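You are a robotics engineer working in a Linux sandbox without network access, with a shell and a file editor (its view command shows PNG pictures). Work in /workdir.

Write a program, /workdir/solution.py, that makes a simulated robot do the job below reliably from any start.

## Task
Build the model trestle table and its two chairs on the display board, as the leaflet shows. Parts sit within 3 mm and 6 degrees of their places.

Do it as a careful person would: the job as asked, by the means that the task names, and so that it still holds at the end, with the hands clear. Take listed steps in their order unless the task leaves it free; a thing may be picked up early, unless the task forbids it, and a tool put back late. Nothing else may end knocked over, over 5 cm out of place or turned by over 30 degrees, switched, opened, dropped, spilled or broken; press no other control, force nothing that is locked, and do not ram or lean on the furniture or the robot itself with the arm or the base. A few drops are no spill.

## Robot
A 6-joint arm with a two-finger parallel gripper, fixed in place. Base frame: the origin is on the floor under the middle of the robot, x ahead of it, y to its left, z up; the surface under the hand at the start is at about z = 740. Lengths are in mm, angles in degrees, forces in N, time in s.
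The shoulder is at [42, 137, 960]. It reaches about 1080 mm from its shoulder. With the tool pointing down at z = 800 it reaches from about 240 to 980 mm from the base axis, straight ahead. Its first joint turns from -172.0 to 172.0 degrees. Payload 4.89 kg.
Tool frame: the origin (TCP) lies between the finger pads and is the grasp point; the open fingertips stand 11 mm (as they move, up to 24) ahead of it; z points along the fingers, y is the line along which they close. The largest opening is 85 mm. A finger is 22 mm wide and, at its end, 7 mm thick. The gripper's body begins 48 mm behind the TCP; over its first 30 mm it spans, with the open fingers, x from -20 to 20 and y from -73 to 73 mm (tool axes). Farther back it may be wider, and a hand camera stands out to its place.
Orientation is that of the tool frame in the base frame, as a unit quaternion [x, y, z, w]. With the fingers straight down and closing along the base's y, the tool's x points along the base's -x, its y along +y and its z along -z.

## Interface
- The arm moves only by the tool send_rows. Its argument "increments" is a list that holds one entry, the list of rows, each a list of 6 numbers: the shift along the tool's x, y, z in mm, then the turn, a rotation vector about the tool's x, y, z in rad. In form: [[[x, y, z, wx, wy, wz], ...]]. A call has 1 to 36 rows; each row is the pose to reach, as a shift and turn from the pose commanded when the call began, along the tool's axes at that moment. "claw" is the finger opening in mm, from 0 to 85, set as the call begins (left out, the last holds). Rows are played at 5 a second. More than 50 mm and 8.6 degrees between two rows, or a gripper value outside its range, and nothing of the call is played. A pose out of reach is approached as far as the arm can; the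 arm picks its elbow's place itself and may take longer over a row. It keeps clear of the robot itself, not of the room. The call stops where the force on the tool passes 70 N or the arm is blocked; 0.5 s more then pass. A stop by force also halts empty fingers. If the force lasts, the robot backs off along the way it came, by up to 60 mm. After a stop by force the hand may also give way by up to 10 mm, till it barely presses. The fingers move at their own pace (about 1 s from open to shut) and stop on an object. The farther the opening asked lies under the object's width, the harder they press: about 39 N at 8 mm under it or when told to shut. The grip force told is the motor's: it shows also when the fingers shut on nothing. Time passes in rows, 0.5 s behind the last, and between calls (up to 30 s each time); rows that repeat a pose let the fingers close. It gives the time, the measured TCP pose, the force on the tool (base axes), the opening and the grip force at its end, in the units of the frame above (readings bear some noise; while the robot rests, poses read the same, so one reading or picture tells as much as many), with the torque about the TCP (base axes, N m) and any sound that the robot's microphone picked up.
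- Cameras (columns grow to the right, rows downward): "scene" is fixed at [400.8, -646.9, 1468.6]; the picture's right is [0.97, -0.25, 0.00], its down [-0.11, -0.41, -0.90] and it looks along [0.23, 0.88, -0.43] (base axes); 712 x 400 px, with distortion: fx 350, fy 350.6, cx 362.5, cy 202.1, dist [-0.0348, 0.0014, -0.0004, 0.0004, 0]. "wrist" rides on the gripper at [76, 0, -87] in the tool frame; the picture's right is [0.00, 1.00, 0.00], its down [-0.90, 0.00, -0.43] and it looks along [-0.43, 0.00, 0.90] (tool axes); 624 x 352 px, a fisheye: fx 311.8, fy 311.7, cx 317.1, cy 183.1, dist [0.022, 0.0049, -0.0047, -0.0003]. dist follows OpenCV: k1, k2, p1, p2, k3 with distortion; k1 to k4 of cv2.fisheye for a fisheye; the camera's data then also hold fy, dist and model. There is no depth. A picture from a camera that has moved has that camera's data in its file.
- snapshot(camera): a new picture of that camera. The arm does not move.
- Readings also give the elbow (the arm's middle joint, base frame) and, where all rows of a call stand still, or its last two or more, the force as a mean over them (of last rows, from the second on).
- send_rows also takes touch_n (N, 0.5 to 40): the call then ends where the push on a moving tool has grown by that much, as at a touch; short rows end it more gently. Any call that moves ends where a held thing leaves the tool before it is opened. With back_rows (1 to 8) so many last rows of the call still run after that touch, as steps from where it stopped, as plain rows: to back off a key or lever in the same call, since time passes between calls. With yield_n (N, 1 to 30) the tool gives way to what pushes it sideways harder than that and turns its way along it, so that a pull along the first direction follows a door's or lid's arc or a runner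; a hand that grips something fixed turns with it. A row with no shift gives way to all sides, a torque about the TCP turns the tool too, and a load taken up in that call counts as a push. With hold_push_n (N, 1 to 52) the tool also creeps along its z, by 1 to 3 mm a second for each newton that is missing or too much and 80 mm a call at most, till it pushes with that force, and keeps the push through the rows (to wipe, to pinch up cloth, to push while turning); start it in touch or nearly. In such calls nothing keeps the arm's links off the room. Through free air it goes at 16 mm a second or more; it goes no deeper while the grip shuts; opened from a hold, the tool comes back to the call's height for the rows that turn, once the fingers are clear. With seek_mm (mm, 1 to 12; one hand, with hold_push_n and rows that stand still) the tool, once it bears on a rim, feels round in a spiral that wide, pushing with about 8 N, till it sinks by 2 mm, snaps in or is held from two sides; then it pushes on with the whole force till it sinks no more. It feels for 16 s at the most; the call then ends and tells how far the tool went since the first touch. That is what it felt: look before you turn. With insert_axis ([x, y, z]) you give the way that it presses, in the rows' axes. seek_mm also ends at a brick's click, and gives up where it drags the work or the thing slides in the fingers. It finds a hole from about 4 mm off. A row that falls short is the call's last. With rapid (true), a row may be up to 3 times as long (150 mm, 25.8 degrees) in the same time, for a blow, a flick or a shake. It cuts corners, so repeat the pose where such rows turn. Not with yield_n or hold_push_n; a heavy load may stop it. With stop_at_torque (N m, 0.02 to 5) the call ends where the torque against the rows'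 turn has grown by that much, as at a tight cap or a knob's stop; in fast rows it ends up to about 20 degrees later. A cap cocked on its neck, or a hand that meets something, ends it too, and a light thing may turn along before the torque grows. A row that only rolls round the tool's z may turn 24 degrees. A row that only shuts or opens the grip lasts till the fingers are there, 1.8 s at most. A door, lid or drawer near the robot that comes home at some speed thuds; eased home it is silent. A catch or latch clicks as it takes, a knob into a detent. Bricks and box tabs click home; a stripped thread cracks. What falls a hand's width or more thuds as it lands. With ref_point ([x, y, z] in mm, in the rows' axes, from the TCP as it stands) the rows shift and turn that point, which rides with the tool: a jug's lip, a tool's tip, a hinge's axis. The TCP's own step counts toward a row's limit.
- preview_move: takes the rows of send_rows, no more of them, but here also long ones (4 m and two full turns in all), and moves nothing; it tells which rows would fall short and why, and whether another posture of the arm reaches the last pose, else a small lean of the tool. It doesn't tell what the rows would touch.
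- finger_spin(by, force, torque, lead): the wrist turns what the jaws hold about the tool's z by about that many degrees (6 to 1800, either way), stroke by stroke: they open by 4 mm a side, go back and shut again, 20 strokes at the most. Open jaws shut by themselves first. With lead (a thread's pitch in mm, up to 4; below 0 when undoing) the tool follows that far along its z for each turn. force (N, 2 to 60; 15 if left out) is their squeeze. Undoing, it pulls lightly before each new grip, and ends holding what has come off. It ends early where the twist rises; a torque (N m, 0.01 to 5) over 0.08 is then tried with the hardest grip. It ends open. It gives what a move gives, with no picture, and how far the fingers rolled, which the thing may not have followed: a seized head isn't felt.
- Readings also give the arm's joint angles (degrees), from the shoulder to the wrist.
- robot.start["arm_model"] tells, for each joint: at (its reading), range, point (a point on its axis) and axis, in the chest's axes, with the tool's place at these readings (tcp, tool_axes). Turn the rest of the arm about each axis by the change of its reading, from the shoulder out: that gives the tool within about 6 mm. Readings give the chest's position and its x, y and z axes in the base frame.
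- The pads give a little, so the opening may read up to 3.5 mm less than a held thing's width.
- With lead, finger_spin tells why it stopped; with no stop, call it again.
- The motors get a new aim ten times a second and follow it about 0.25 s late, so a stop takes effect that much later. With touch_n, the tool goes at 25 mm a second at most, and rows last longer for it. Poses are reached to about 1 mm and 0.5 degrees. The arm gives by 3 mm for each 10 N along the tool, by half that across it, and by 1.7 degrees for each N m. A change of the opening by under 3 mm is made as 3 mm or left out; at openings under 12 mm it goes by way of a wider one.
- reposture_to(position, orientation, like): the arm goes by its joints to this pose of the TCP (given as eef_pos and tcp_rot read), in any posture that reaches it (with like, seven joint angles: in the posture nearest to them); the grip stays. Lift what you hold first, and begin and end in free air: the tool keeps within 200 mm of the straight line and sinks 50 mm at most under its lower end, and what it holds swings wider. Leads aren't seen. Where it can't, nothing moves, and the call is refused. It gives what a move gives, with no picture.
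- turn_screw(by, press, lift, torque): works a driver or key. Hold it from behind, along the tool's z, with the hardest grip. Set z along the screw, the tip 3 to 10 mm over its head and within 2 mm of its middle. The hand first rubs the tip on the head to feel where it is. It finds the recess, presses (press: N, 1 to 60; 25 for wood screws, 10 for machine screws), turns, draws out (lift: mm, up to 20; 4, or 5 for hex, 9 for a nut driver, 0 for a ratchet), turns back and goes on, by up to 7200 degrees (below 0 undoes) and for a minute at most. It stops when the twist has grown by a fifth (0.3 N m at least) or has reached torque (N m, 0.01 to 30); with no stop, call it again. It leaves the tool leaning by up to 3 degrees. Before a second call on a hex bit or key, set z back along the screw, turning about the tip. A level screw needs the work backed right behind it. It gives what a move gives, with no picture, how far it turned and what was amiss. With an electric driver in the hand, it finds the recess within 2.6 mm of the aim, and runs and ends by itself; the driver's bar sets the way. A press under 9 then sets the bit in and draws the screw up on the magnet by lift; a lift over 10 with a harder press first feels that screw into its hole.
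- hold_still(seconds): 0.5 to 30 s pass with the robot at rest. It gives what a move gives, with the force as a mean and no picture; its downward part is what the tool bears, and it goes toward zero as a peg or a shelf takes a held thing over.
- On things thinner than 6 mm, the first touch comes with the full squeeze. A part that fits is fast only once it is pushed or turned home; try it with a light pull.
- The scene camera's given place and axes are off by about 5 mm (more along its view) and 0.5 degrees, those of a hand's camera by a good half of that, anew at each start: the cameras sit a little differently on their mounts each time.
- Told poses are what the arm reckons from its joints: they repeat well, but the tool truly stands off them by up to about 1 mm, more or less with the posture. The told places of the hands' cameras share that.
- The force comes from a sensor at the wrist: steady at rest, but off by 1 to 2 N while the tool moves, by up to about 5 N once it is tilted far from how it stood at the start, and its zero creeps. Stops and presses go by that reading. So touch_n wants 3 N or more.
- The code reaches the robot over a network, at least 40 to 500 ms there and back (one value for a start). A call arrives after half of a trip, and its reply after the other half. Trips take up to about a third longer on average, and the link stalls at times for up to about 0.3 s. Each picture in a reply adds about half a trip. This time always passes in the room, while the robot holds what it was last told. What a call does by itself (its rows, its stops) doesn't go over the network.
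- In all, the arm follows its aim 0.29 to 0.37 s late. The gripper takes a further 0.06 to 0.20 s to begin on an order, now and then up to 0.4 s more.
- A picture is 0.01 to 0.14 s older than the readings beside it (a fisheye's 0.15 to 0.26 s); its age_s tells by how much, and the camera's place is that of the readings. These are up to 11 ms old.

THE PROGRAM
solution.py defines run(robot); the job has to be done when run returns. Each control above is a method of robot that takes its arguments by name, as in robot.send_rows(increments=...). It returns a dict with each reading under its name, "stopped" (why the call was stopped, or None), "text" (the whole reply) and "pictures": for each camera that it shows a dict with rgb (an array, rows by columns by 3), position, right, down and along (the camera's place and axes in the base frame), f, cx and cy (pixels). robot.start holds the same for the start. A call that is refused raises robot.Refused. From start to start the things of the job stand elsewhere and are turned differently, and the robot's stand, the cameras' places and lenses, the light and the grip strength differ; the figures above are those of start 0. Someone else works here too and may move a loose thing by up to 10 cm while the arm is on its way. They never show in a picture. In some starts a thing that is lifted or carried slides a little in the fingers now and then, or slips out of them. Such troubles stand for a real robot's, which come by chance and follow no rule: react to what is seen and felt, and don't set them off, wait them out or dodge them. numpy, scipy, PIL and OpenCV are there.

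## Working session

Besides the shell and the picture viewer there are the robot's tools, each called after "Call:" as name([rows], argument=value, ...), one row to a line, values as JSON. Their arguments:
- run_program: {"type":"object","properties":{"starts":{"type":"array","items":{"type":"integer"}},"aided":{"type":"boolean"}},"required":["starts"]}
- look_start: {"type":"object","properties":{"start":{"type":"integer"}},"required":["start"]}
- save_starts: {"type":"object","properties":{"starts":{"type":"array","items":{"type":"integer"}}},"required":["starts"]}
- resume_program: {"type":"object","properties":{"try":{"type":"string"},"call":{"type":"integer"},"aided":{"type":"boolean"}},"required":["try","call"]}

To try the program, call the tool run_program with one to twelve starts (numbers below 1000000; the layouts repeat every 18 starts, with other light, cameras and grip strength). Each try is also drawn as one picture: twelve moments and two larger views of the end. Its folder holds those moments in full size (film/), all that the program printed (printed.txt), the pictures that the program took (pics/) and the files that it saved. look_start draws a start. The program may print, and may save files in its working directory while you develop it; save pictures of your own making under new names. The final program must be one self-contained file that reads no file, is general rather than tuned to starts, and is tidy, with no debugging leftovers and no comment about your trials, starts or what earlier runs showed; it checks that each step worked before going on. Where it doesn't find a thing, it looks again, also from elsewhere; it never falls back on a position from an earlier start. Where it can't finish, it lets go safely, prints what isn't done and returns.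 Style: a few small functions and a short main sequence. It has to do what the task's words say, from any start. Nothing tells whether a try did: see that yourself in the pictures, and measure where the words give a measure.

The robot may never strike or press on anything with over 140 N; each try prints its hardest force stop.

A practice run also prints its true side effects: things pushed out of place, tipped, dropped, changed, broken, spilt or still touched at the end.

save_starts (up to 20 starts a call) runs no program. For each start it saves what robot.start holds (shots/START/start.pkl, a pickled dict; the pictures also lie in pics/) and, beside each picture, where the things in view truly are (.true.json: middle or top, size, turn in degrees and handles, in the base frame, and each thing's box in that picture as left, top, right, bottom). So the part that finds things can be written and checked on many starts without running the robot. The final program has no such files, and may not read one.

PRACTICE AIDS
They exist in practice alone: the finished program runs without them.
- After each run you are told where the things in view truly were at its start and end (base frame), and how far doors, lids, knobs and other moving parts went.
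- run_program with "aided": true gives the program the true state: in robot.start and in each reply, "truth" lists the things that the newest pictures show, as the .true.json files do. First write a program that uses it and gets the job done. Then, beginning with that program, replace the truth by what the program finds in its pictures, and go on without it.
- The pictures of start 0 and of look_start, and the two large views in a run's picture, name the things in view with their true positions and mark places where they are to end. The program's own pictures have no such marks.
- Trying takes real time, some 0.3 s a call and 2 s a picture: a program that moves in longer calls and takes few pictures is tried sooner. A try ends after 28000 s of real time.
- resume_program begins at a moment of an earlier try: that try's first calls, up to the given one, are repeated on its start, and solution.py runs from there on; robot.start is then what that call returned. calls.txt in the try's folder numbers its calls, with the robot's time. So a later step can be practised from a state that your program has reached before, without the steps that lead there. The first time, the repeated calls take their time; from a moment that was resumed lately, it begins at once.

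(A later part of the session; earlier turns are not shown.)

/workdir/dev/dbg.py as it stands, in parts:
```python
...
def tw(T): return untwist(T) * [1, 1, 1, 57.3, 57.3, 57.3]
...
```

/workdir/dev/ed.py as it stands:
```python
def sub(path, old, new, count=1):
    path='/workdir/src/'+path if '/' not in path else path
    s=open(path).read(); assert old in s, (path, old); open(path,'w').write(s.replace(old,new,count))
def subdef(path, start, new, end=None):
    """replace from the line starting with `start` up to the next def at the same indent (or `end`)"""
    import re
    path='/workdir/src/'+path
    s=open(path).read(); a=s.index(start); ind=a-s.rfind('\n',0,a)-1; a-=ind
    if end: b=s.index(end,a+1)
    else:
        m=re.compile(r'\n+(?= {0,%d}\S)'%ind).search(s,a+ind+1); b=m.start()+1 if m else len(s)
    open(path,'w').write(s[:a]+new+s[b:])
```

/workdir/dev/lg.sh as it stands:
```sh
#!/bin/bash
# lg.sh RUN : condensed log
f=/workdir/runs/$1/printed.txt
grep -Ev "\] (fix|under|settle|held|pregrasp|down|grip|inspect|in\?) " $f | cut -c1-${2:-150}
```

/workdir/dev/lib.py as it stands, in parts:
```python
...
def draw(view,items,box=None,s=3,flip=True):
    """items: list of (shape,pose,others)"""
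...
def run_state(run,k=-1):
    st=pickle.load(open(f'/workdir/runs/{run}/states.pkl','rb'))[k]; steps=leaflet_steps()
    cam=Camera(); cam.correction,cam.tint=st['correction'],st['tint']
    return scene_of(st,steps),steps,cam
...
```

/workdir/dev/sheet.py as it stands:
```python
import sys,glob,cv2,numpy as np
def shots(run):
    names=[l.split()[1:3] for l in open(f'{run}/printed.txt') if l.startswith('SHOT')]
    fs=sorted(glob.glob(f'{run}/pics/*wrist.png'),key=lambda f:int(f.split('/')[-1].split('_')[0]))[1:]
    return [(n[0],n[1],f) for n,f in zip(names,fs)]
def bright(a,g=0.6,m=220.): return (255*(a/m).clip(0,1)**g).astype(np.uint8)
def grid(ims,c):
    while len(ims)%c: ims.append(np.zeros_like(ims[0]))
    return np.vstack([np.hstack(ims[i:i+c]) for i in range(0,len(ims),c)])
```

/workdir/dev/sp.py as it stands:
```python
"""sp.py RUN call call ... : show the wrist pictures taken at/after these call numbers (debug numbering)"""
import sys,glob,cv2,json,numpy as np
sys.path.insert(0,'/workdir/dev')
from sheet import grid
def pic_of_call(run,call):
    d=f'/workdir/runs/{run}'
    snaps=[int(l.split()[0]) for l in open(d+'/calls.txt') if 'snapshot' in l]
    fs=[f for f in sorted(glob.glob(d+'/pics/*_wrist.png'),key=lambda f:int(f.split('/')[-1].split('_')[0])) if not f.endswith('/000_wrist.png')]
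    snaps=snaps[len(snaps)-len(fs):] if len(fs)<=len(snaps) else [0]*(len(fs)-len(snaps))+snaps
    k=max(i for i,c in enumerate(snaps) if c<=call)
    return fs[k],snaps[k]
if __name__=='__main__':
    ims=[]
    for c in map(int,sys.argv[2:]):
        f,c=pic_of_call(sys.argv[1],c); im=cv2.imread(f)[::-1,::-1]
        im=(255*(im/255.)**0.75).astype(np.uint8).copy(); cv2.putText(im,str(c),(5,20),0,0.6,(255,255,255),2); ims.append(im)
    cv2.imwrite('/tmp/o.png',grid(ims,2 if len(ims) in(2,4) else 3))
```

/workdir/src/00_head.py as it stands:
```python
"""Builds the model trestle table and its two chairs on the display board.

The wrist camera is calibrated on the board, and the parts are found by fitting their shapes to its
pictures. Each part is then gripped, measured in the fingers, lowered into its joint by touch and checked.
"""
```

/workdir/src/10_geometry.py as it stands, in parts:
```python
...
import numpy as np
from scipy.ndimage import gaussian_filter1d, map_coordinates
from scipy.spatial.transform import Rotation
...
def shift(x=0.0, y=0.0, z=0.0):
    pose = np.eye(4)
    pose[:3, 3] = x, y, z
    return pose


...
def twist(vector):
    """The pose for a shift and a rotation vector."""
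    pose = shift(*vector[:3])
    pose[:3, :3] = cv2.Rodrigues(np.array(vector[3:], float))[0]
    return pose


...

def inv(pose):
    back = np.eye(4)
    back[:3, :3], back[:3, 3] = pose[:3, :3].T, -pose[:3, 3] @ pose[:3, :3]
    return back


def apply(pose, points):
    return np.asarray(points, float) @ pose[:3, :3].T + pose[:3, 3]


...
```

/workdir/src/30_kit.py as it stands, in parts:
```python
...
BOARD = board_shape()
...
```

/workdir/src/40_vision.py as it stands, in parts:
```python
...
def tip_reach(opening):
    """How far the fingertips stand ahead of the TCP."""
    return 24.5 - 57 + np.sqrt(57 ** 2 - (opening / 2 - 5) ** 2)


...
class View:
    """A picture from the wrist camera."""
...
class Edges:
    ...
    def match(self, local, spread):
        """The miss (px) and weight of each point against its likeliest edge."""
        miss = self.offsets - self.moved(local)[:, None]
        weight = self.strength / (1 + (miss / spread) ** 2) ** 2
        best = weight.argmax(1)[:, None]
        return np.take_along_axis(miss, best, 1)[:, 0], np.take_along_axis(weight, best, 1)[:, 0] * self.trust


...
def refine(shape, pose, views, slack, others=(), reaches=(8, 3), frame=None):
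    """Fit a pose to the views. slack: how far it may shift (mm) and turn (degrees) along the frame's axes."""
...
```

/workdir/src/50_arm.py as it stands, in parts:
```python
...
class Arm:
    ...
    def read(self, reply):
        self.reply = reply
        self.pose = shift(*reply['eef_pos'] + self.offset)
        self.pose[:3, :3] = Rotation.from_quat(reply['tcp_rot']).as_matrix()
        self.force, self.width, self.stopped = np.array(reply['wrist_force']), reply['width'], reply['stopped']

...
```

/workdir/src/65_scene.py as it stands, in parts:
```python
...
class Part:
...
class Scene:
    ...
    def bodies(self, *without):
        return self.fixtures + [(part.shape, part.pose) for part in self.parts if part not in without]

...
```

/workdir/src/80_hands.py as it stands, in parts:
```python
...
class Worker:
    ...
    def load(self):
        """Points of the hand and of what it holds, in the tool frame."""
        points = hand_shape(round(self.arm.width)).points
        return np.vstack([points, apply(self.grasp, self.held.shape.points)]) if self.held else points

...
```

View /tmp/o.png

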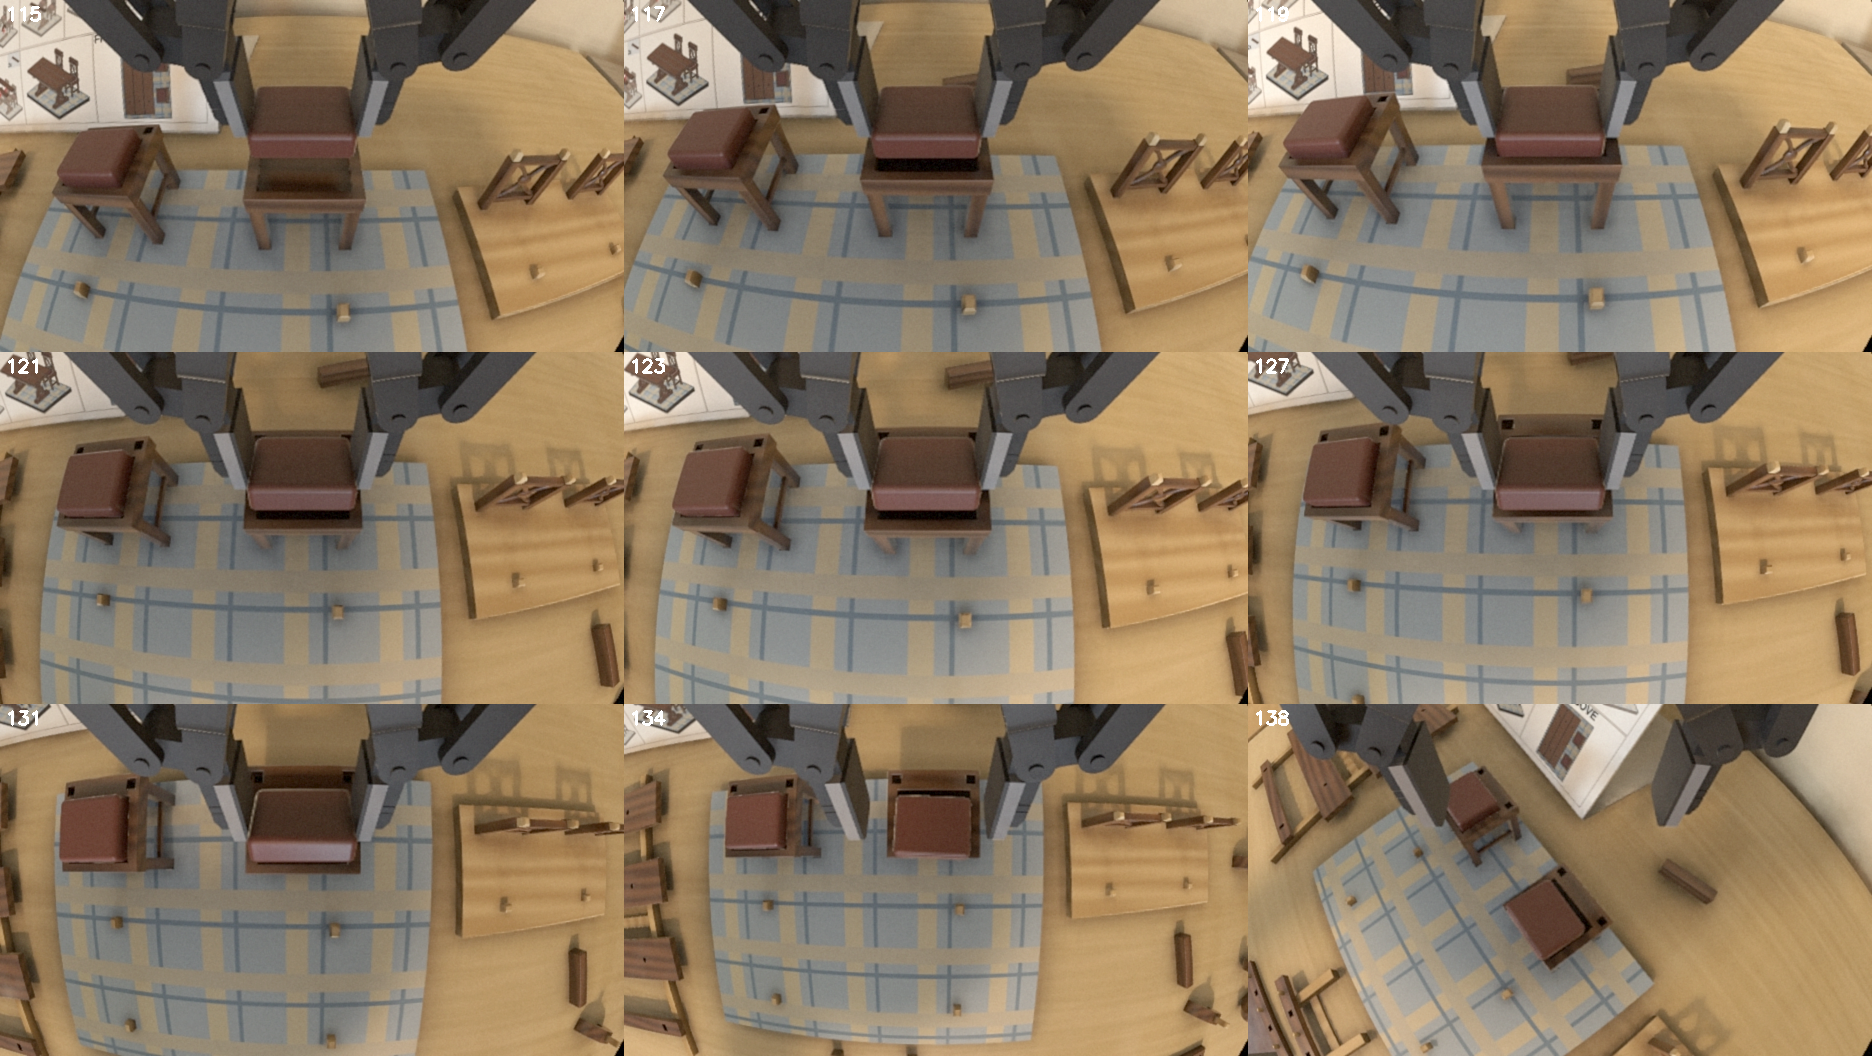

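```bash
cd /workdir && for r in 016_start3 016_start15; do echo == $r; dev/lg.sh $r 120 | grep -v "===" | head -75; done
```

```text
== 016_start3
[40] plan frame [   0.      0.     66.78  127.29 -127.29    0.  ] 55.4 69.4 1.39 0.0
[50] insert err [ 0.29 -0.1   0.11 -0.31  0.07 -0.25] [0.8 0.1 0.9] [-0.02, 0.11, -0.01] stopped in row 11: None
[54] verify [-0.34 -0.38  0.26 -0.15  0.09  0.35] 0.62 offset 0.76
[58] plan frame [   0.      0.     66.78  127.29 -127.29    0.  ] 55.4 69.4 2.48 0.0
[68] insert err [-0.19  0.25  0.56  0.03  0.1  -0.34] [0.5 0.2 0.3] [-0.02, 0.05, 0.0] stopped in row 11: None
[72] verify [-0.24 -0.25 -0.14 -0.17 -0.04  0.26] 0.64 offset 0.56
[76] plan seat [  0.     0.    28.61   0.   180.01   0.  ] 35 49.0 2.12 0.0
[86] insert err [ 0.04  0.11 -0.07  0.23 -0.15  0.04] [-0.5 -0.5  4.5] [-0.06, 0.02, 0.01]  None
[90] verify [ 0.31  0.43  0.26 -0.29 -0.13  0.03] 0.48 offset 0.7
[94] plan seat [  0.     0.    28.61   0.   180.01   0.  ] 35 49.0 2.08 0.0
[104] insert err [-0.45  0.56 -0.46  0.1   0.01 -0.06] [0.7 0.  0.5] [0.05, 0.11, 0.01] stopped in row 10: None
[108] verify [ 0.63  0.59  0.23 -0.16  0.21  0.13] 0.83 offset 1.01
[112] plan splat [   0.      0.     51.03  127.29 -127.29    0.  ] 51.8 65.8 1.51 0.0
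[122] insert err [-0.64  0.08  0.13 -0.1   0.01 -0.14] [-0.1 -1.   4.2] [0.11, 0.11, 0.0]  None
[126] verify [-0.06 -0.54 -0.16 -1.13 -0.05  0.06] 0.51 offset 0.8
[130] plan splat [   0.      0.     51.03  127.29 -127.29    0.  ] 51.8 65.8 1.54 0.0
[140] insert err [ 0.43 -0.13 -0.04  0.05 -0.12  0.19] [ 0.8 -0.1  1.2] [0.0, 0.15, 0.01] stopped in row 13: None
[144] verify [ 0.05 -1.    0.09 -1.24  0.18 -0.11] 0.55 offset 1.05
[148] plan crest [  0.     0.    22.46 127.29 127.29   0.  ] 58.4 72.4 1.94 0.0
[158] insert err [-0.47 -0.3  -0.55 -0.15 -0.05  0.1 ] [ 0.4 -0.3  0.6] [0.07, 0.08, -0.02] stopped in row 12: None
[162] verify [-0.39 -0.25  0.49  0.35  0.05  0.36] 0.62 offset 0.87
[166] plan crest [  0.     0.    27.85   0.   180.01   0.  ] 10.3 24.3 2.14 0.0
[176] insert err [-0.4   0.41 -0.44 -0.07 -0.    0.26] [0.7 0.4 1.3] [-0.04, 0.09, 0.0] stopped in row 12: None
[180] verify [ 0.23  0.49  0.62 -0.08 -0.01 -0.29] 0.82 offset 0.93
[184] plan foot [  0.     0.    26.38   0.   180.01   0.  ] 17.4 31.4 1.15 0.0
[194] insert err [ 0.54  0.01  0.14  0.27 -0.05  0.21] [1.2 0.9 0.2] [-0.12, 0.16, 0.0] stopped in row 13: None
[198] verify [-0.34 -0.02 -0.09  0.04 -0.48 -0.24] 0.75 offset 0.75
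[202] plan foot [  0.     0.    26.38   0.   180.01   0.  ] 17.4 31.4 1.11 0.0
[212] insert err [ 0.09  0.41  0.66  0.21 -0.16  0.11] [ 0.8 -0.1  1.3] [0.02, 0.1, -0.03] stopped in row 13: None
[216] verify [-0.38  0.31 -0.01  0.03 -0.34 -0.02] 0.75 offset 0.64
[220] plan lower [  0.     0.    41.17   0.   180.01   0.  ] 13.7 27.7 0.83 0.0
[230] insert err [-0.   -0.26  0.3  -0.02 -0.16  0.08] [1.2 0.2 0.9] [-0.02, 0.19, 0.0] stopped in row 13: None
[234] verify [ 0.01 -0.33 -0.05 -0.07 -0.11 -0.18] 0.72 offset 0.43
[238] plan lower [  0.     3.88  56.48 119.28 119.28 -15.7 ] 8.2 22.2 6.58 0.0
[248] insert err [ 0.21 -0.23  0.45 -0.31 -0.37 -0.24] [ 2.4 -0.4  0.8] [0.0, 0.19, -0.04] stopped in row 12: None
[249] SLID [ 1.37 -0.02 -1.56  0.06 -0.92 -0.01] 0.62
[252] verify [-0.14  0.71  1.05 -1.28 -0.12  0.1 ] 0.65 offset 2.19
[260] plan stretcher [  0.     0.    26.27   0.   180.01   0.  ] 17.8 31.8 2.27 0.0
[270] insert err [ 0.21  0.77  0.08 -0.21 -0.05  0.25] [1.6 0.4 1.7] [-0.07, 0.18, 0.0] stopped in row 22: None
[274] verify [-0.07  0.78  0.01  0.15 -0.15 -0.23] 0.81 offset 1.23
[278] plan upper [  0.     0.    27.47   0.   180.01   0.  ] 13.7 27.7 1.45 0.0
[285] SLID [ 1.75 -0.24 -1.36 -0.21  0.48 -0.07] 0.65
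[288] insert err [ 0.95 -0.03 -1.53  0.26 -0.03  0.45] [ 0.6 -0.5  0.1] [0.06, 0.17, -0.03] stopped in row 16: None
[289] harder err [ 0.6   0.04 -1.22  0.27  0.23 -0.17] [-2.4 -3.8  9.8] [-0.01, 0.27, -0.03]  None
[293] verify [-0.1  -0.18  1.48 -0.24  0.52  0.08] 0.75 offset 1.8
[297] plan upper [  0.     0.    27.47   0.   180.01   0.  ] 13.7 27.7 0.92 0.0
[307] insert err [-0.36  0.43 -0.    0.15 -0.26 -0.06] [1.2 0.5 0.4] [-0.06, 0.16, -0.02] stopped in row 16: None
[311] verify [ 0.5   0.32 -0.01  0.01 -0.14  0.05] 0.73 offset 0.6
[315] plan bearer [  0.     0.    26.32   0.   180.01   0.  ] 15.9 29.9 1.7 0.0
[325] insert err [-1.    0.39 -0.32  0.08 -0.13 -0.17] [0.1 0.  5.1] [0.03, 0.11, -0.01]  None
[329] verify [ 0.96  0.18 -0.11 -0.27 -0.1   0.17] 0.8 offset 1.06
[333] plan bearer [  0.     0.    26.32 180.01  -0.     0.  ] 15.9 29.9 1.76 0.0
[343] insert err [-0.25  0.45 -0.02 -0.33 -0.2   0.08] [-0.2  0.6  0.3] [-0.06, -0.04, -0.01] stopped in row 12: None
[347] verify [-0.58 -0.49 -0.35 -0.49  0.21 -0.07] 0.78 offset 1.04
[355] plan plank [  0.     0.    23.74   0.   180.01   0.  ] 44.4 58.4 2.29 0.0
[365] insert err [-0.01  0.04 -0.1  -0.17 -0.17  0.19] [0.8 0.7 0.2] [-0.1, 0.11, -0.01] stopped in row 13: None
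[369] verify [-0.14  0.01 -0.24  0.26 -0.05 -0.17] 0.79 offset 0.64
[377] plan plank [  0.     0.    27.74   0.   180.01   0.  ] 44.4 58.4 6.59 4.72
[387] insert err [ 0.08 -0.44 -9.24  0.13 -0.2   0.2 ] [ 0.5 -0.8  0.1] [0.08, 0.1, -0.02] stopped in row 7:  None
[390] insert err [-0.27  0.38 -9.44 -0.27 -0.06 -0.15] [0.5 0.  0. ] [0.0, 0.05, -0.04] stopped in row 8:  None
[393] insert err [ 0.75  0.04 -9.17  0.47 -0.19 -0.17] [ 0.5  0.  -0.1] [0.04, 0.08, -0.02] stopped in row 7:  None
[396] insert err [ 0.64 -0.45 -8.93  0.06 -0.27 -0.07] [ 0.6 -0.9  0.3] [0.11, 0.08, -0.01] stopped in row 7:  None
[399] insert err [-0.12  0.25 -8.99  0.25 -0.14  0.11] [1.1 0.  1.6] [0.11, 0.19, -0.03] stopped in row 7:  None
[402] insert err [ 0.69 -0.43 -9.01 -0.08 -0.17  0.09] [0.5 0.2 0.5] [-0.02, 0.03, 0.0] stopped in row 8:  None
[405] insert err [ 0.48 -0.45 -8.53 -0.07 -0.1   0.07] [-0.3 -0.1  0.3] [0.04, -0.03, -0.02] stopped in row 9:  None
[408] insert err [ 0.14 -0.13 -8.79  0.13 -0.29  0.22] [ 1.2 -1.7  0.7] [0.29, 0.18, 0.0] stopped in row 8:  None
[410] set down [-0.61  0.34  0.19 -0.15 -0.06  0.04] stopped in row 13: the force on the tool changed by as much  
[416] plan plank [  0.     0.    27.74   0.   180.01   0.  ] 44.4 58.4 6.44 4.32
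[426] insert err [-0.4   0.02 -9.03 -0.25 -0.21 -0.38] [0.6 0.2 0.6] [0.04, 0.07, -0.02] stopped in row 8:  None
[429] insert err [-0.17 -0.32 -9.19 -0.1  -0.19 -0.11] [ 0.8 -0.3  0.5] [0.09, 0.11, 0.01] stopped in row 7:  None
[432] insert err [ 0.06 -0.48 -8.8  -0.05 -0.26 -0.09] [ 0.7 -1.1  0.1] [0.16, 0.11, 0.0] stopped in row 7:  None
[435] insert err [-0.79  0.07 -9.19  0.22 -0.01  0.11] [ 1.2 -1.4  0. ] [0.29, 0.16, -0.03] stopped in row 7:  None
[438] insert err [-0.29  0.19 -8.93  0.04 -0.19 -0.12] [ 0.6 -0.6  0.7] [0.16, 0.1, -0.03] stopped in row 8:  None
[441] insert err [ 0.13 -1.34 -9.04 -0.23 -0.14  0.49] [ 1.1 -0.7  0.3] [0.11, 0.14, 0.0] stopped in row 8:  None
[444] insert err [ 1.08  0.04 -8.63  0.17 -0.39 -0.07] [ 0.3 -0.2  0.1] [0.02, 0.0, -0.01] stopped in row 8:  None
== 016_start15
[40] plan frame [   0.      0.     66.78  127.29 -127.29    0.  ] 55.4 69.4 1.23 0.0
[50] insert err [ 0.17 -0.2  -0.08 -0.03 -0.11  0.27] [0.5 0.7 0.8] [-0.03, 0.08, 0.02] stopped in row 11: None
[54] verify [ 0.19 -0.42  0.1   0.02  0.08 -0.34] 0.7 offset 0.75
[58] plan frame [   0.      0.     66.78  127.29 -127.29    0.  ] 55.4 69.4 1.48 0.0
[68] insert err [-0.33 -0.29 -0.14 -0.01 -0.1  -0.24] [1.2 0.4 1.1] [0.06, 0.23, -0.01] stopped in row 11: None
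[72] verify [ 0.1  -0.04  0.01 -0.31  0.2   0.17] 0.66 offset 0.52
[76] plan seat [  0.     0.    28.61 180.01  -0.     0.  ] 35 49.0 2.03 0.0
[86] insert err [-0.18  0.22 -0.25 -0.03 -0.15  0.17] [1.2 0.4 1.3] [-0.05, 0.22, -0.01] stopped in row 10: None
[90] verify [-0.38 -0.17  0.34 -0.11 -0.47 -0.2 ] 0.61 offset 0.8
[94] plan seat [  0.     0.    28.61   0.   180.01   0.  ] 35 49.0 1.95 0.0
[104] insert err [-0.1   0.71 -0.62  0.17  0.25  0.07] [0.2 0.6 1.3] [-0.09, 0.04, 0.0] stopped in row 10: None
[108] verify [ 0.18  0.74  0.74 -0.14  0.38 -0.13] 0.66 offset 1.25
[112] plan splat [   0.      0.     51.03  127.29 -127.29    0.  ] 51.8 65.8 1.5 0.0
[119] SLID [-1.82 -0.03 -1.26  0.09  3.37  0.08] 0.45
[122] insert err [ 0.03 -0.08  2.1  -0.07  0.24  0.38] [0.6 1.3 1.8] [-0.18, 0.08, 0.0]  None
[126] verify [ 0.28 -0.67 -1.22 -1.72  0.18 -0.29] 0.53 offset 1.92
[130] plan splat [   0.      0.     51.03  127.29 -127.29    0.  ] 51.8 65.8 1.53 0.0
[140] insert err [-0.87 -0.23 -8.06 -0.19  0.04 -0.01] [0.9 1.  1.6] [-0.09, 0.12, 0.0] stopped in row 8:  None
[143] insert err [-0.43  0.   -8.07  0.27  0.02  0.19] [0.9 0.3 0.9] [-0.04, 0.17, -0.01] stopped in row 8:  None
[146] insert err [ 0.6  -0.54 -0.26 -0.46  0.02 -0.07] [1.  0.8 1.6] [-0.09, 0.16, 0.01] stopped in row 13: None
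[150] verify [ 0.52 -1.39  0.37 -0.91 -0.11  0.05] 0.51 offset 1.55
[154] plan crest [  0.     0.    25.85   0.   180.01   0.  ] 10.3 24.3 2.23 0.0
[164] insert err [ 0.73  0.59 -0.46  0.03 -0.06  0.07] [1.3 0.6 2.2] [-0.1, 0.17, 0.0] stopped in row 12: None
[168] verify [-0.79  0.22  0.36  0.03 -0.15 -0.18] 0.77 offset 0.97
[172] plan crest [  0.     0.    20.46 127.29 127.29   0.  ] 58.4 72.4 1.69 0.0
the crest is not where it was seen
[186] plan crest [  0.     0.    20.46 127.29 127.29   0.  ] 58.4 72.4 1.76 0.0
[196] insert err [-0.7  -0.21 -0.9  -0.02 -0.07 -0.2 ] [0.5 0.7 1.8] [-0.1, 0.08, -0.02] stopped in row 12: None
[200] verify [-0.23 -0.58  0.6   0.33  0.05  0.21] 0.67 offset 1.05
[204] plan foot [  0.     0.    26.38   0.   180.01   0.  ] 17.4 31.4 1.1 0.0
[214] insert err [-0.04  0.02 -7.68 -0.09 -0.03 -0.16] [0.3 0.4 1.5] [-0.08, 0.09, -0.02] stopped in row 7:  None
[217] insert err [ 0.23 -0.06 -0.1   0.03 -0.1   0.29] [0.5 0.8 1.3] [-0.09, 0.12, -0.01] stopped in row 13: None
[221] verify [-0.19  0.04  0.23 -0.15 -0.13 -0.34] 0.75 offset 0.54
[225] plan foot [  0.     0.    26.38   0.   180.01   0.  ] 17.4 31.4 1.25 0.0
[235] insert err [ 0.06 -0.56 -7.77 -0.12 -0.19  0.4 ] [0.2 0.5 0.8] [-0.02, 0.1, 0.01] stopped in row 8:  None
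[238] insert err [ 0.16  0.32 -7.55  0.16  0.19 -0.01] [1.  0.5 0.3] [-0.12, 0.12, -0.05] stopped in row 8:  None
[241] insert err [-0.5  -0.47  0.19  0.04 -0.03  0.03] [0.8 0.7 1.4] [-0.02, 0.09, -0.02] stopped in row 13: None
[245] verify [-0.98 -0.39  0.41 -0.09  0.06 -0.  ] 0.83 offset 1.16
[249] plan lower [  0.     0.    41.17   0.   180.01   0.  ] 13.7 27.7 0.79 0.0
[259] insert err [ 0.45  0.14  0.23  0.36 -0.07  0.13] [1.1 0.7 1.5] [-0.09, 0.15, -0.02] stopped in row 13: None
[263] verify [-0.33 -0.41  0.04 -0.22 -0.16 -0.33] 0.69 offset 0.7
[267] plan lower [  0.     0.    41.17   0.   180.01   0.  ] 13.7 27.7 1.33 0.0
[274] SLID [-8.76 -0.16  7.96 -0.07 25.27 -0.04] 0.56
[277] insert err [-3.28 -0.19 -6.91  0.15 -0.12  0.12] [1.6 1.6 1.8] [-0.21, 0.31, -0.03] stopped in row 6:  None
[280] insert err [-3.01 -0.12 -6.9  -0.2   0.35 -0.14] [1.3 1.5 1. ] [-0.18, 0.23, -0.04] stopped in row 7:  None
[282] SLID [-0.2   0.12 -1.14  0.04  3.34 -0.08] 0.53
[283] insert err [-3.5  -0.21 -8.46  0.11  0.05  0.08] [1.5 0.7 2.1] [-0.13, 0.33, 0.0] stopped in row 7:  None
[286] insert err [-3.75  0.21 -6.77  0.26 -0.25 -0.04] [2.4 2.1 1.5] [-0.09, 0.26, -0.01] stopped in row 7:  None
[289] insert err [-3.94  0.7  -8.47  0.2  -0.17 -0.18] [1.4 1.6 1.6] [-0.18, 0.3, -0.04] stopped in row 5:  None
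[292] insert err [-4.04 -0.33 -8.36  0.09 -0.13  0.07] [2.2 1.7 1.8] [-0.22, 0.38, -0.03] stopped in row 6:  None
[295] insert err [-4.47 -0.17 -9.04 -0.23  0.27 -0.02] [1.8 1.6 1.8] [-0.22, 0.36, -0.03] stopped in row 7:  None
[298] insert err [-2.02 -0.15 -0.66 -0.04  0.11 -0.28] [2.3 1.5 1.2] [-0.1, 0.31, 0.02] stopped in row 11: None
[299] harder err [-1.68 -0.16 -0.62  0.02 -0.43  0.14] [6.4 4.8 7.9] [-0.07, 0.16, 0.03]  None
[300] SLID [-2.97 -0.03 -1.6  -0.07 12.97  0.15] 0.59
[302] set down [-6.28 -1.2  -6.38  0.14  0.08 -0.24] stopped in row 7: the force on the tool changed by as much a 
the lower is not where it was seen
[316] plan lower [  0.     0.    41.17   0.   180.01   0.  ] 13.7 27.7 0.81 0.0
[326] insert err [ 0.2   0.52 -0.54 -0.04 -0.02  0.01] [1.  1.  2.3] [-0.13, 0.16, -0.01] stopped in row 11: None
[330] verify [-0.37  0.35  0.35  0.07 -0.21  0.11] 0.67 offset 0.74
[338] plan stretcher [  0.     0.    26.27   0.   180.01   0.  ] 17.8 31.8 2.04 0.0
[348] insert err [-0.42  0.42 -0.31 -0.16  0.09  0.3 ] [1.2 1.2 1.3] [-0.13, 0.21, 0.0] stopped in row 22: None
[352] verify [ 0.41  0.23  0.33  0.14  0.12 -0.13] 0.81 offset 0.85
[356] plan upper [  0.     0.    25.47   0.   180.01   0.  ] 13.7 27.7 0.82 0.0
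[366] insert err [ 0.55  0.39 -0.35 -0.19 -0.28 -0.12] [0.5 0.9 1.9] [-0.09, 0.06, -0.01] stopped in row 15: None
[370] verify [-0.17  0.26  0.84 -0.23  0.15  0.22] 0.75 offset 0.98
[374] plan upper [  0.     0.    27.47   0.   180.01   0.  ] 13.7 27.7 1.53 0.0
[384] insert err [-0.26  0.56 -0.84 -0.13 -0.14 -0.04] [0.5 1.  1.5] [-0.11, 0.04, -0.02] stopped in row 16: None
[388] verify [ 0.32  0.43  0.87 -0.05  0.16  0.11] 0.74 offset 1.12
[392] plan bearer [  0.     0.    26.32   0.   180.01   0.  ] 15.9 29.9 1.9 0.0
[402] insert err [ 0.16 -0.24 -0.86 -0.09 -0.19  0.18] [0.4 0.7 1.9] [-0.06, 0.04, -0.03] stopped in row 13: None
[406] verify [ 0.12 -0.08  0.45  0.24  0.21 -0.02] 0.73 offset 0.74
[410] plan bearer [-24.     0.    26.32   0.   180.01   0.  ] 15.9 29.9 3.08 0.0
[420] insert err [ 0.85 -0.05  0.19 -0.17 -0.14  0.18] [0.7 0.8 1.5] [-0.07, 0.06, -0.03] stopped in row 13: None
[424] verify [-0.82 -0.03  0.07  0.2   0.03 -0.17] 0.8 offset 0.87
[432] plan plank [  0.     0.    23.74   0.   180.01   0.  ] 44.4 58.4 2.08 0.0
```

```bash
cd /workdir && cat > dev/held.py <<'EOF'
"""in-hand pictures of earlier runs"""
from lib import *
from sp import pic_of_call
import re
def nums(s): return np.array([float(x) for x in re.findall(r'-?\d+\.?\d*(?:e-?\d+)?',s)])
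def cases(run, stop=None):
    states=pickle.load(open(f'/workdir/runs/{run}/states.pkl','rb')); out=[]; k=-1; phase=0
    for l in open(f'/workdir/runs/{run}/printed.txt'):
        m=re.match(r'\[(\d+)\] (\S+) (.*)',l)
        if not m: continue
        call,tag,rest=int(m[1]),m[2],m[3]
        if stop and call>stop: break
        if tag=='===': k+=1
        if tag=='plan':
            kind=rest.split()[0]; v=nums(rest); grip=twist(v[:6]*[1,1,1,1/57.3,1/57.3,1/57.3]); width=v[6]; phase=0; plan_call=call; inserted=False
        if tag=='down': down=nums(rest)[:6]
        if tag=='insert': inserted=nums(rest)[2]>-2.5
        if tag=='held':
            err=-down*[1,0,1,0,1/57.3,0]
            out.append(dict(run=run,call=call,k=k,kind=kind,grasp=twist(err)@inv(grip),width=width,phase='in' if inserted else min(phase,1),plan=plan_call)); phase+=1; inserted=False
    return out
def setup(c):
    sc,steps,cam=run_state(c['run'],c['k'])
    step=next(s for s in steps if not s.part)
    view=View(load(pic_of_call(c['run'],c['call'])[0]),c['width'],cam)
    sc.parts=[p for p in sc.parts if p.built or p.kind!=c['kind']]
    part=Part(c['kind'],view.tool@c['grasp']); sc.parts.append(part)
    board,q=refine(BOARD,sc.board,[view],(1,1,.7,.1,.1,.2),sc.bodies()[1:],(4,3),shift(*view.tool[:3,3]))
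    view.fix=sc.board@inv(board); part.pose=view.fix@view.tool@c['grasp']
    return sc,step,view,part
EOF
sed -i 's/^from scipy.ndimage/from numpy.linalg import inv\nfrom scipy.ndimage/' src/00_head.py && python - <<'EOF'
import sys; sys.path.insert(0,'/workdir/dev')
from ed import *
s=open('/workdir/src/10_geometry.py').read()
a=s.index('def inv(pose)'); b=s.index('def apply(')
open('/workdir/src/10_geometry.py','w').write(s[:a]+s[b:])
EOF
cat > /tmp/a.py <<'EOF'
import sys; sys.path.insert(0,'/workdir/dev')
from held import *
ims=[]
for run,call in [('016_start15',274),('016_start15',119),('016_start3',285),('016_start0',312),('016_start10',119),('016_start10',117),('016_start3',249),('016_start15',256),('016_start0',140-1)]:
    c=next(c for c in cases(run) if c['call']==call)
    sc,step,view,part=setup(c); others=sc.bodies(part)
    pads=view.fix@view.tool@shift(z=tip_reach(c['width'])-8)
    pose,q=refine(part.shape,part.pose,[view],(1,.6,.12,.7,1,.7),others,(6,3),pads)
    print(run,call,c['kind'],tw(inv(pads)@pose@inv(part.pose)@pads),q)
    ims.append(draw(view,[(part.shape,pose,others)],(200,150),3))
cv2.imwrite('/tmp/o.png',tile(ims,3))
EOF
python /tmp/a.py
```

```text
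Traceback (most recent call last):
  File "/tmp/a.py", line 5, in <module>
    c=next(c for c in cases(run) if c['call']==call)
                      ~~~~~^^^^^
  File "/workdir/dev/held.py", line 20, in cases
    out.append(dict(run=run,call=call,k=k,kind=kind,grasp=twist(err)@inv(grip),width=width,phase='in' if inserted else min(phase,1),plan=plan_call)); phase+=1; inserted=False
                                                                     ^^^
NameError: name 'inv' is not defined. Did you mean: 'int'?
```

View /tmp/o.png

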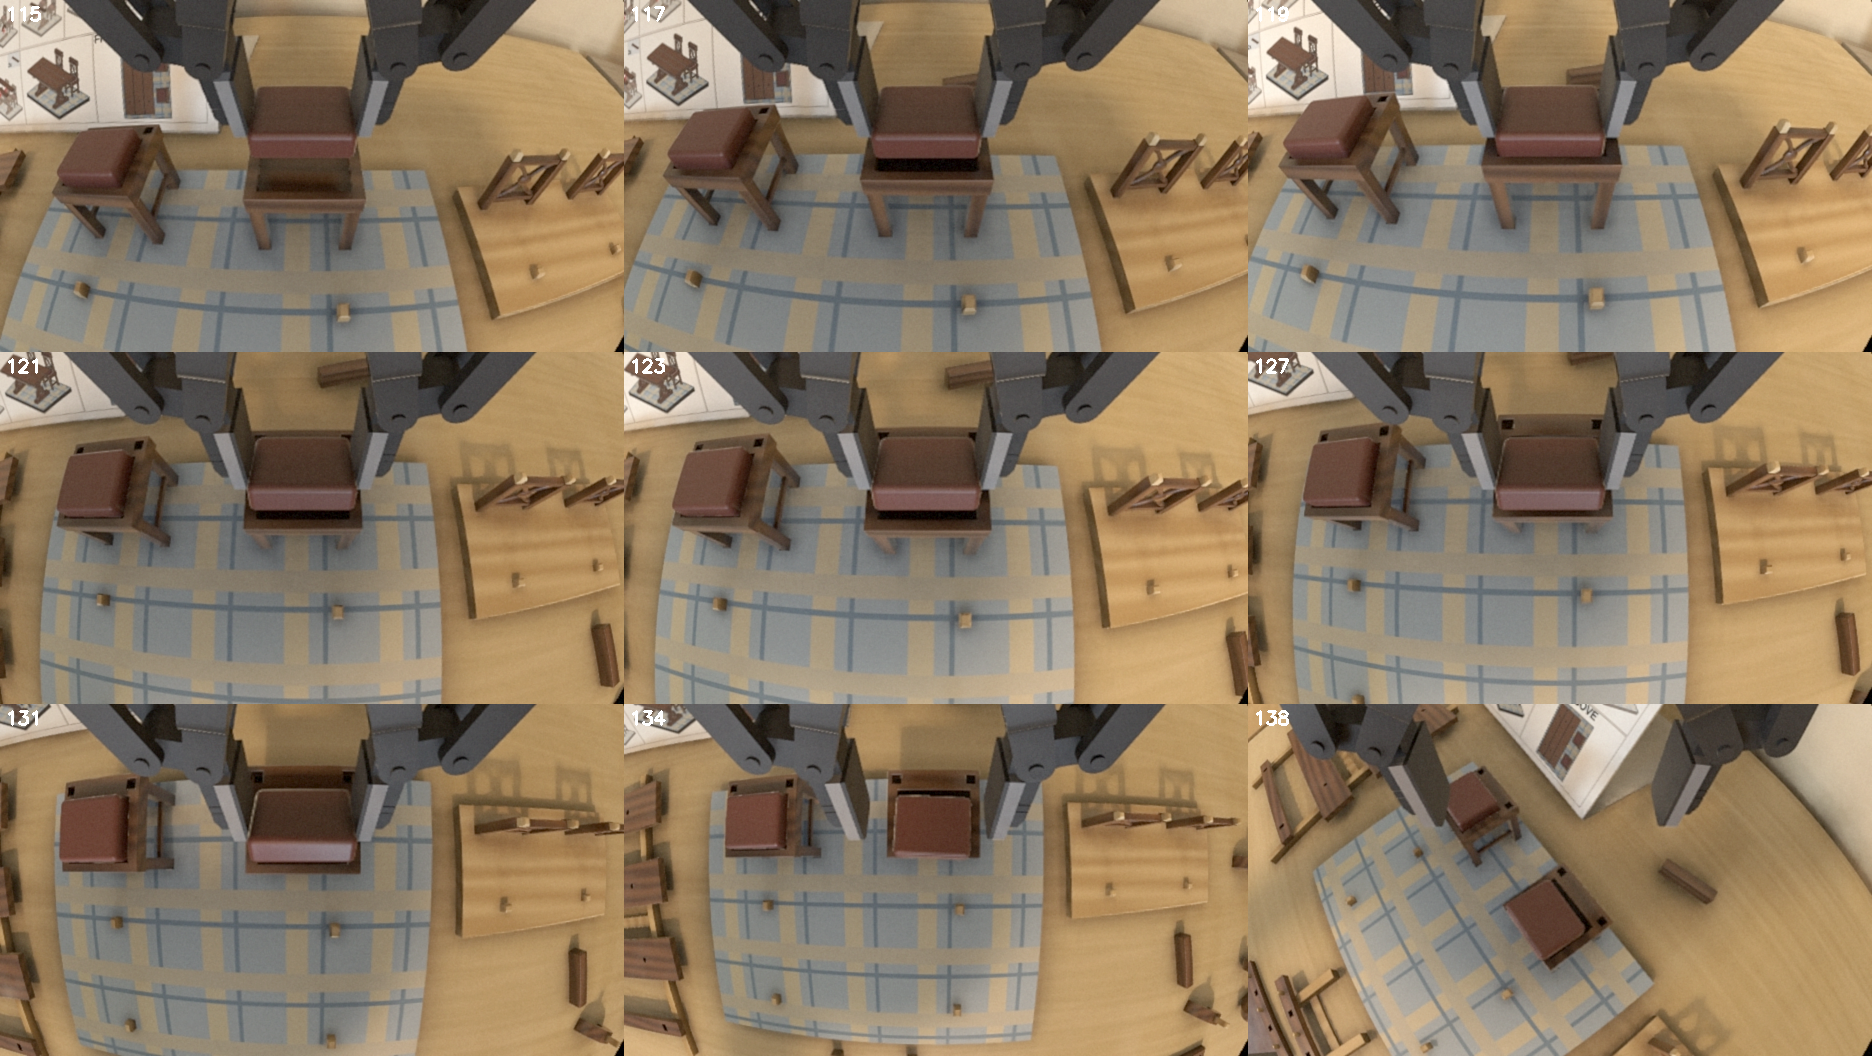

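```bash
cd /workdir && sed -i 's/^from scipy.ndimage/from numpy.linalg import inv\nfrom scipy.ndimage/' src/10_geometry.py && head -12 src/10_geometry.py && python /tmp/a.py
```

```text
from dataclasses import dataclass, replace
from functools import cached_property, lru_cache
from itertools import chain, product

import cv2
import numpy as np
from numpy.linalg import inv
from scipy.ndimage import gaussian_filter1d, map_coordinates
from scipy.spatial.transform import Rotation

X, Y, Z = np.eye(3)

016_start15 274 lower [-0.08 -0.14 -0.   -0.36  0.61  0.22] 0.39263175797598776
016_start15 119 splat [-0.38  0.02 -0.02 -0.01 -0.39  0.09] 0.37618942438595865
016_start3 285 upper [ 0.4  -0.2  -0.01 -0.14 -0.21  0.07] 0.559514815802214
016_start0 312 upper [-0.02  0.13 -0.01  0.09  0.05  0.13] 0.5603475005547469
016_start10 119 seat [-0.1  -0.02  0.    0.04  0.29 -0.02] 0.7343664957859812
016_start10 117 seat [ 0.54 -0.05 -0.   -0.05 -0.74  0.1 ] 0.6967177457107165
016_start3 249 lower [-0.36 -0.15 -0.02  0.15 -0.47  0.08] 0.5093397455604445
016_start15 256 lower [-0.12 -0.09 -0.01 -0.32  0.13  0.26] 0.6761451412995607
016_start0 139 splat [0.69 0.14 0.02 0.09 1.19 0.13] 0.5329670585531623
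```

View /tmp/o.png

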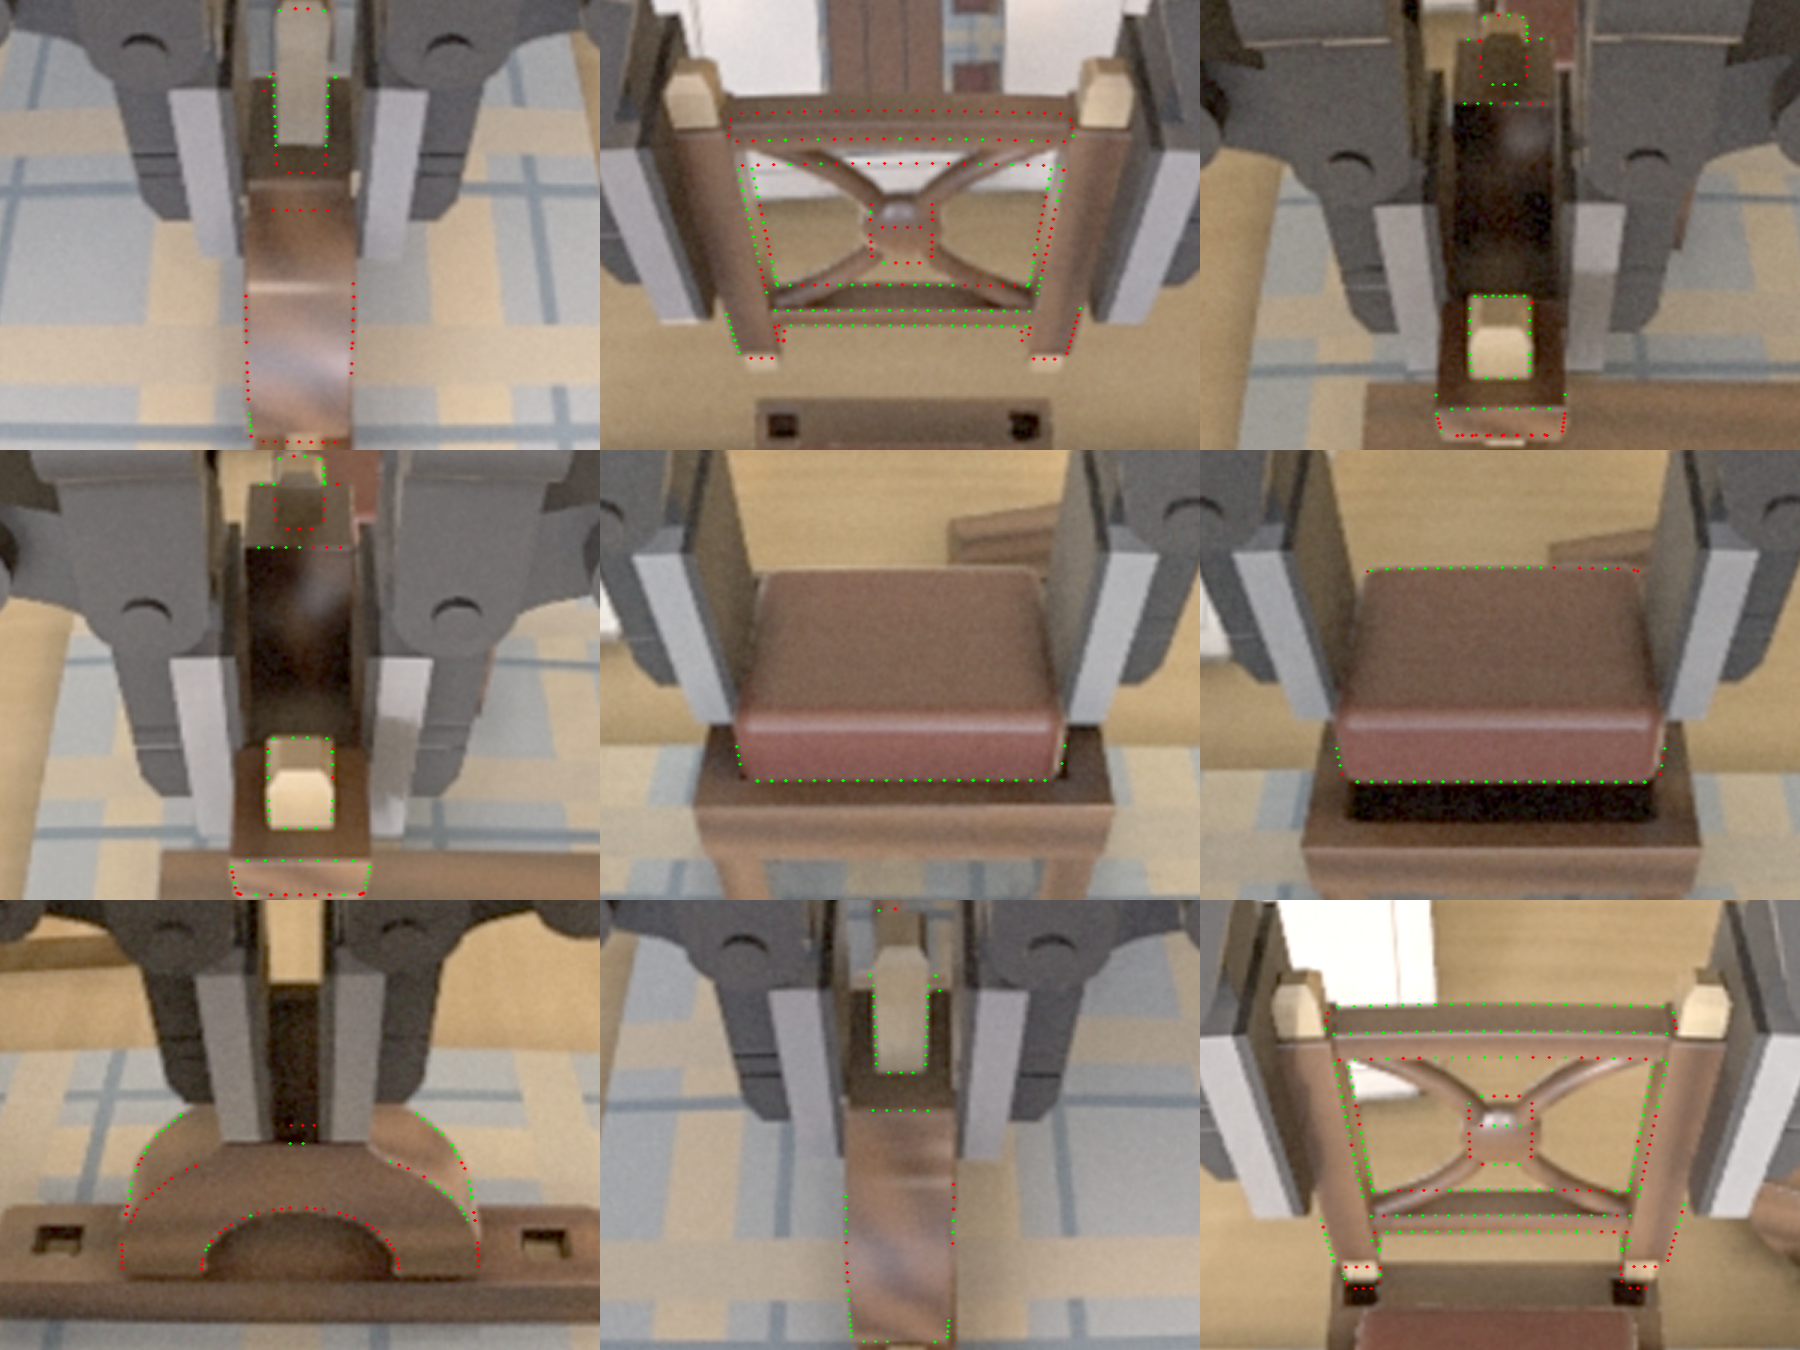

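```bash
cd /workdir && ls shots/6 shots/6/pics; python -c "
import json
d=json.load(open('shots/6/pics/000_scene.true.json'))
print(type(d)); 
for t in (d if isinstance(d,list) else d.get('things',d))[:4]: print(t)
"; cat dev/truth.py; head -5 runs/016_start15/calls.txt; grep -h "SLID" runs/016_start15/printed.txt; awk '/^\[112\] plan/,/^\[126\] verify/' runs/016_start15/printed.txt | cut -c1-150
```

```text
shots/6:
pics
start.pkl

shots/6/pics:
000_scene.json
000_scene.png
000_scene.true.json
000_wrist.json
000_wrist.png
000_wrist.true.json
<class 'dict'>
{'name': 'table foot', 'centre': [644.0, 17.0, 750.0], 'size': [18.0, 112.0, 20.0], 'yaw': 154.0, 'tilt': 0, 'foot_top_z': [740.0, 760.0], 'box': [328, 197, 336, 225]}
{'name': 'lower arch', 'centre': [498.0, 110.0, 766.0], 'size': [14.0, 59.0, 52.0], 'yaw': -66.0, 'tilt': 0, 'foot_top_z': [740.0, 791.0], 'box': [272, 203, 287, 221]}
{'name': 'upper arch', 'centre': [515.0, 617.0, 759.0], 'size': [14.0, 60.0, 38.0], 'yaw': 26.0, 'tilt': 0, 'foot_top_z': [740.0, 778.0], 'box': [226, 127, 238, 137]}
{'name': 'table bearer', 'centre': [283.0, 360.0, 760.0], 'size': [16.0, 128.0, 17.0], 'yaw': 50.0, 'tilt': 0, 'foot_top_z': [752.0, 769.0], 'box': [174, 189, 211, 197]}
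import json,numpy as np
SHORT={'table foot':'foot','lower arch':'lower','upper arch':'upper','table bearer':'bearer','chair frame':'frame','chair splat':'splat','crest rail':'crest','leather seat':'seat','table plank':'plank','table stretcher':'stretcher'}
def truth(i):
    seen={}
    for c in ['scene','wrist']:
        for x in json.load(open(f'/workdir/shots/{i%18}/pics/000_{c}.true.json'))['things']: seen[(x['name'],tuple(x['centre']))]=x
    return [dict(x,kind=SHORT[x['name']]) for k,x in sorted(seen.items())]
1 2.9 s send_rows
2 3.5 s snapshot
3 9.4 s send_rows
4 10.0 s snapshot
5 14.5 s send_rows
[119] SLID [-1.82 -0.03 -1.26  0.09  3.37  0.08] 0.45
[274] SLID [-8.76 -0.16  7.96 -0.07 25.27 -0.04] 0.56
[282] SLID [-0.2   0.12 -1.14  0.04  3.34 -0.08] 0.53
[300] SLID [-2.97 -0.03 -1.6  -0.07 12.97  0.15] 0.59
[439] SLID [-0.55 -0.01  1.08 -0.    0.04  0.13] 0.75
[112] plan splat [   0.      0.     51.03  127.29 -127.29    0.  ] 51.8 65.8 1.5 0.0
[114] pregrasp [ 0.13  0.04  0.01  0.   -0.01 -0.3 ] 0.33
[115] down [ 0.03  0.45  0.55 -0.32 -0.13 -0.02] [1.2 0.6 1.3] None
[116] grip 51.8 52.0 17.5 [0.8 0.7 1.7]
[119] fix [-0.2   0.09  0.02  0.01 -0.    0.01] 0.66
[119] held [-0.47  0.04 -0.03 -0.03 -0.41  0.08] 0.37 loose [ 2.09 -0.67 -4.18] 0.4
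[119] SLID [-1.82 -0.03 -1.26  0.09  3.37  0.08] 0.45
[119] under frame [ 0.09  0.14  0.01 -0.    0.    0.07] 0.6 tilt 0.02
[121] fix [-0.16  0.13  0.06  0.03  0.    0.03] 0.65
[121] held [ 0.03  0.05 -0.02  0.09 -0.05  0.08] 0.46 loose [ 1.74 -1.92 -1.12] 0.5
[121] under frame [-0.01 -0.13  0.    0.    0.    0.03] 0.68 tilt 0.01
[122] insert err [ 0.03 -0.08  2.1  -0.07  0.24  0.38] [0.6 1.3 1.8] [-0.18, 0.08, 0.0]  None
[123] fix [-0.    0.09 -0.04  0.04  0.01  0.02] 0.66
[123] held [-0.05  0.01 -0.02 -0.01  0.09  0.02] 0.44 loose [ 1.53 -1.72 -1.16] 0.49
[123] under frame [ 0.03  0.1   0.   -0.01  0.   -0.04] 0.63 tilt 0.02
[123] in? 2.23
[126] fix [-0.18 -0.07 -0.12  0.04  0.01  0.03] 0.66
[126] under frame [ 0.03  0.01  0.   -0.    0.    0.01] 0.63 tilt 0.02
[126] verify [ 0.28 -0.67 -1.22 -1.72  0.18 -0.29] 0.53 offset 1.92
```

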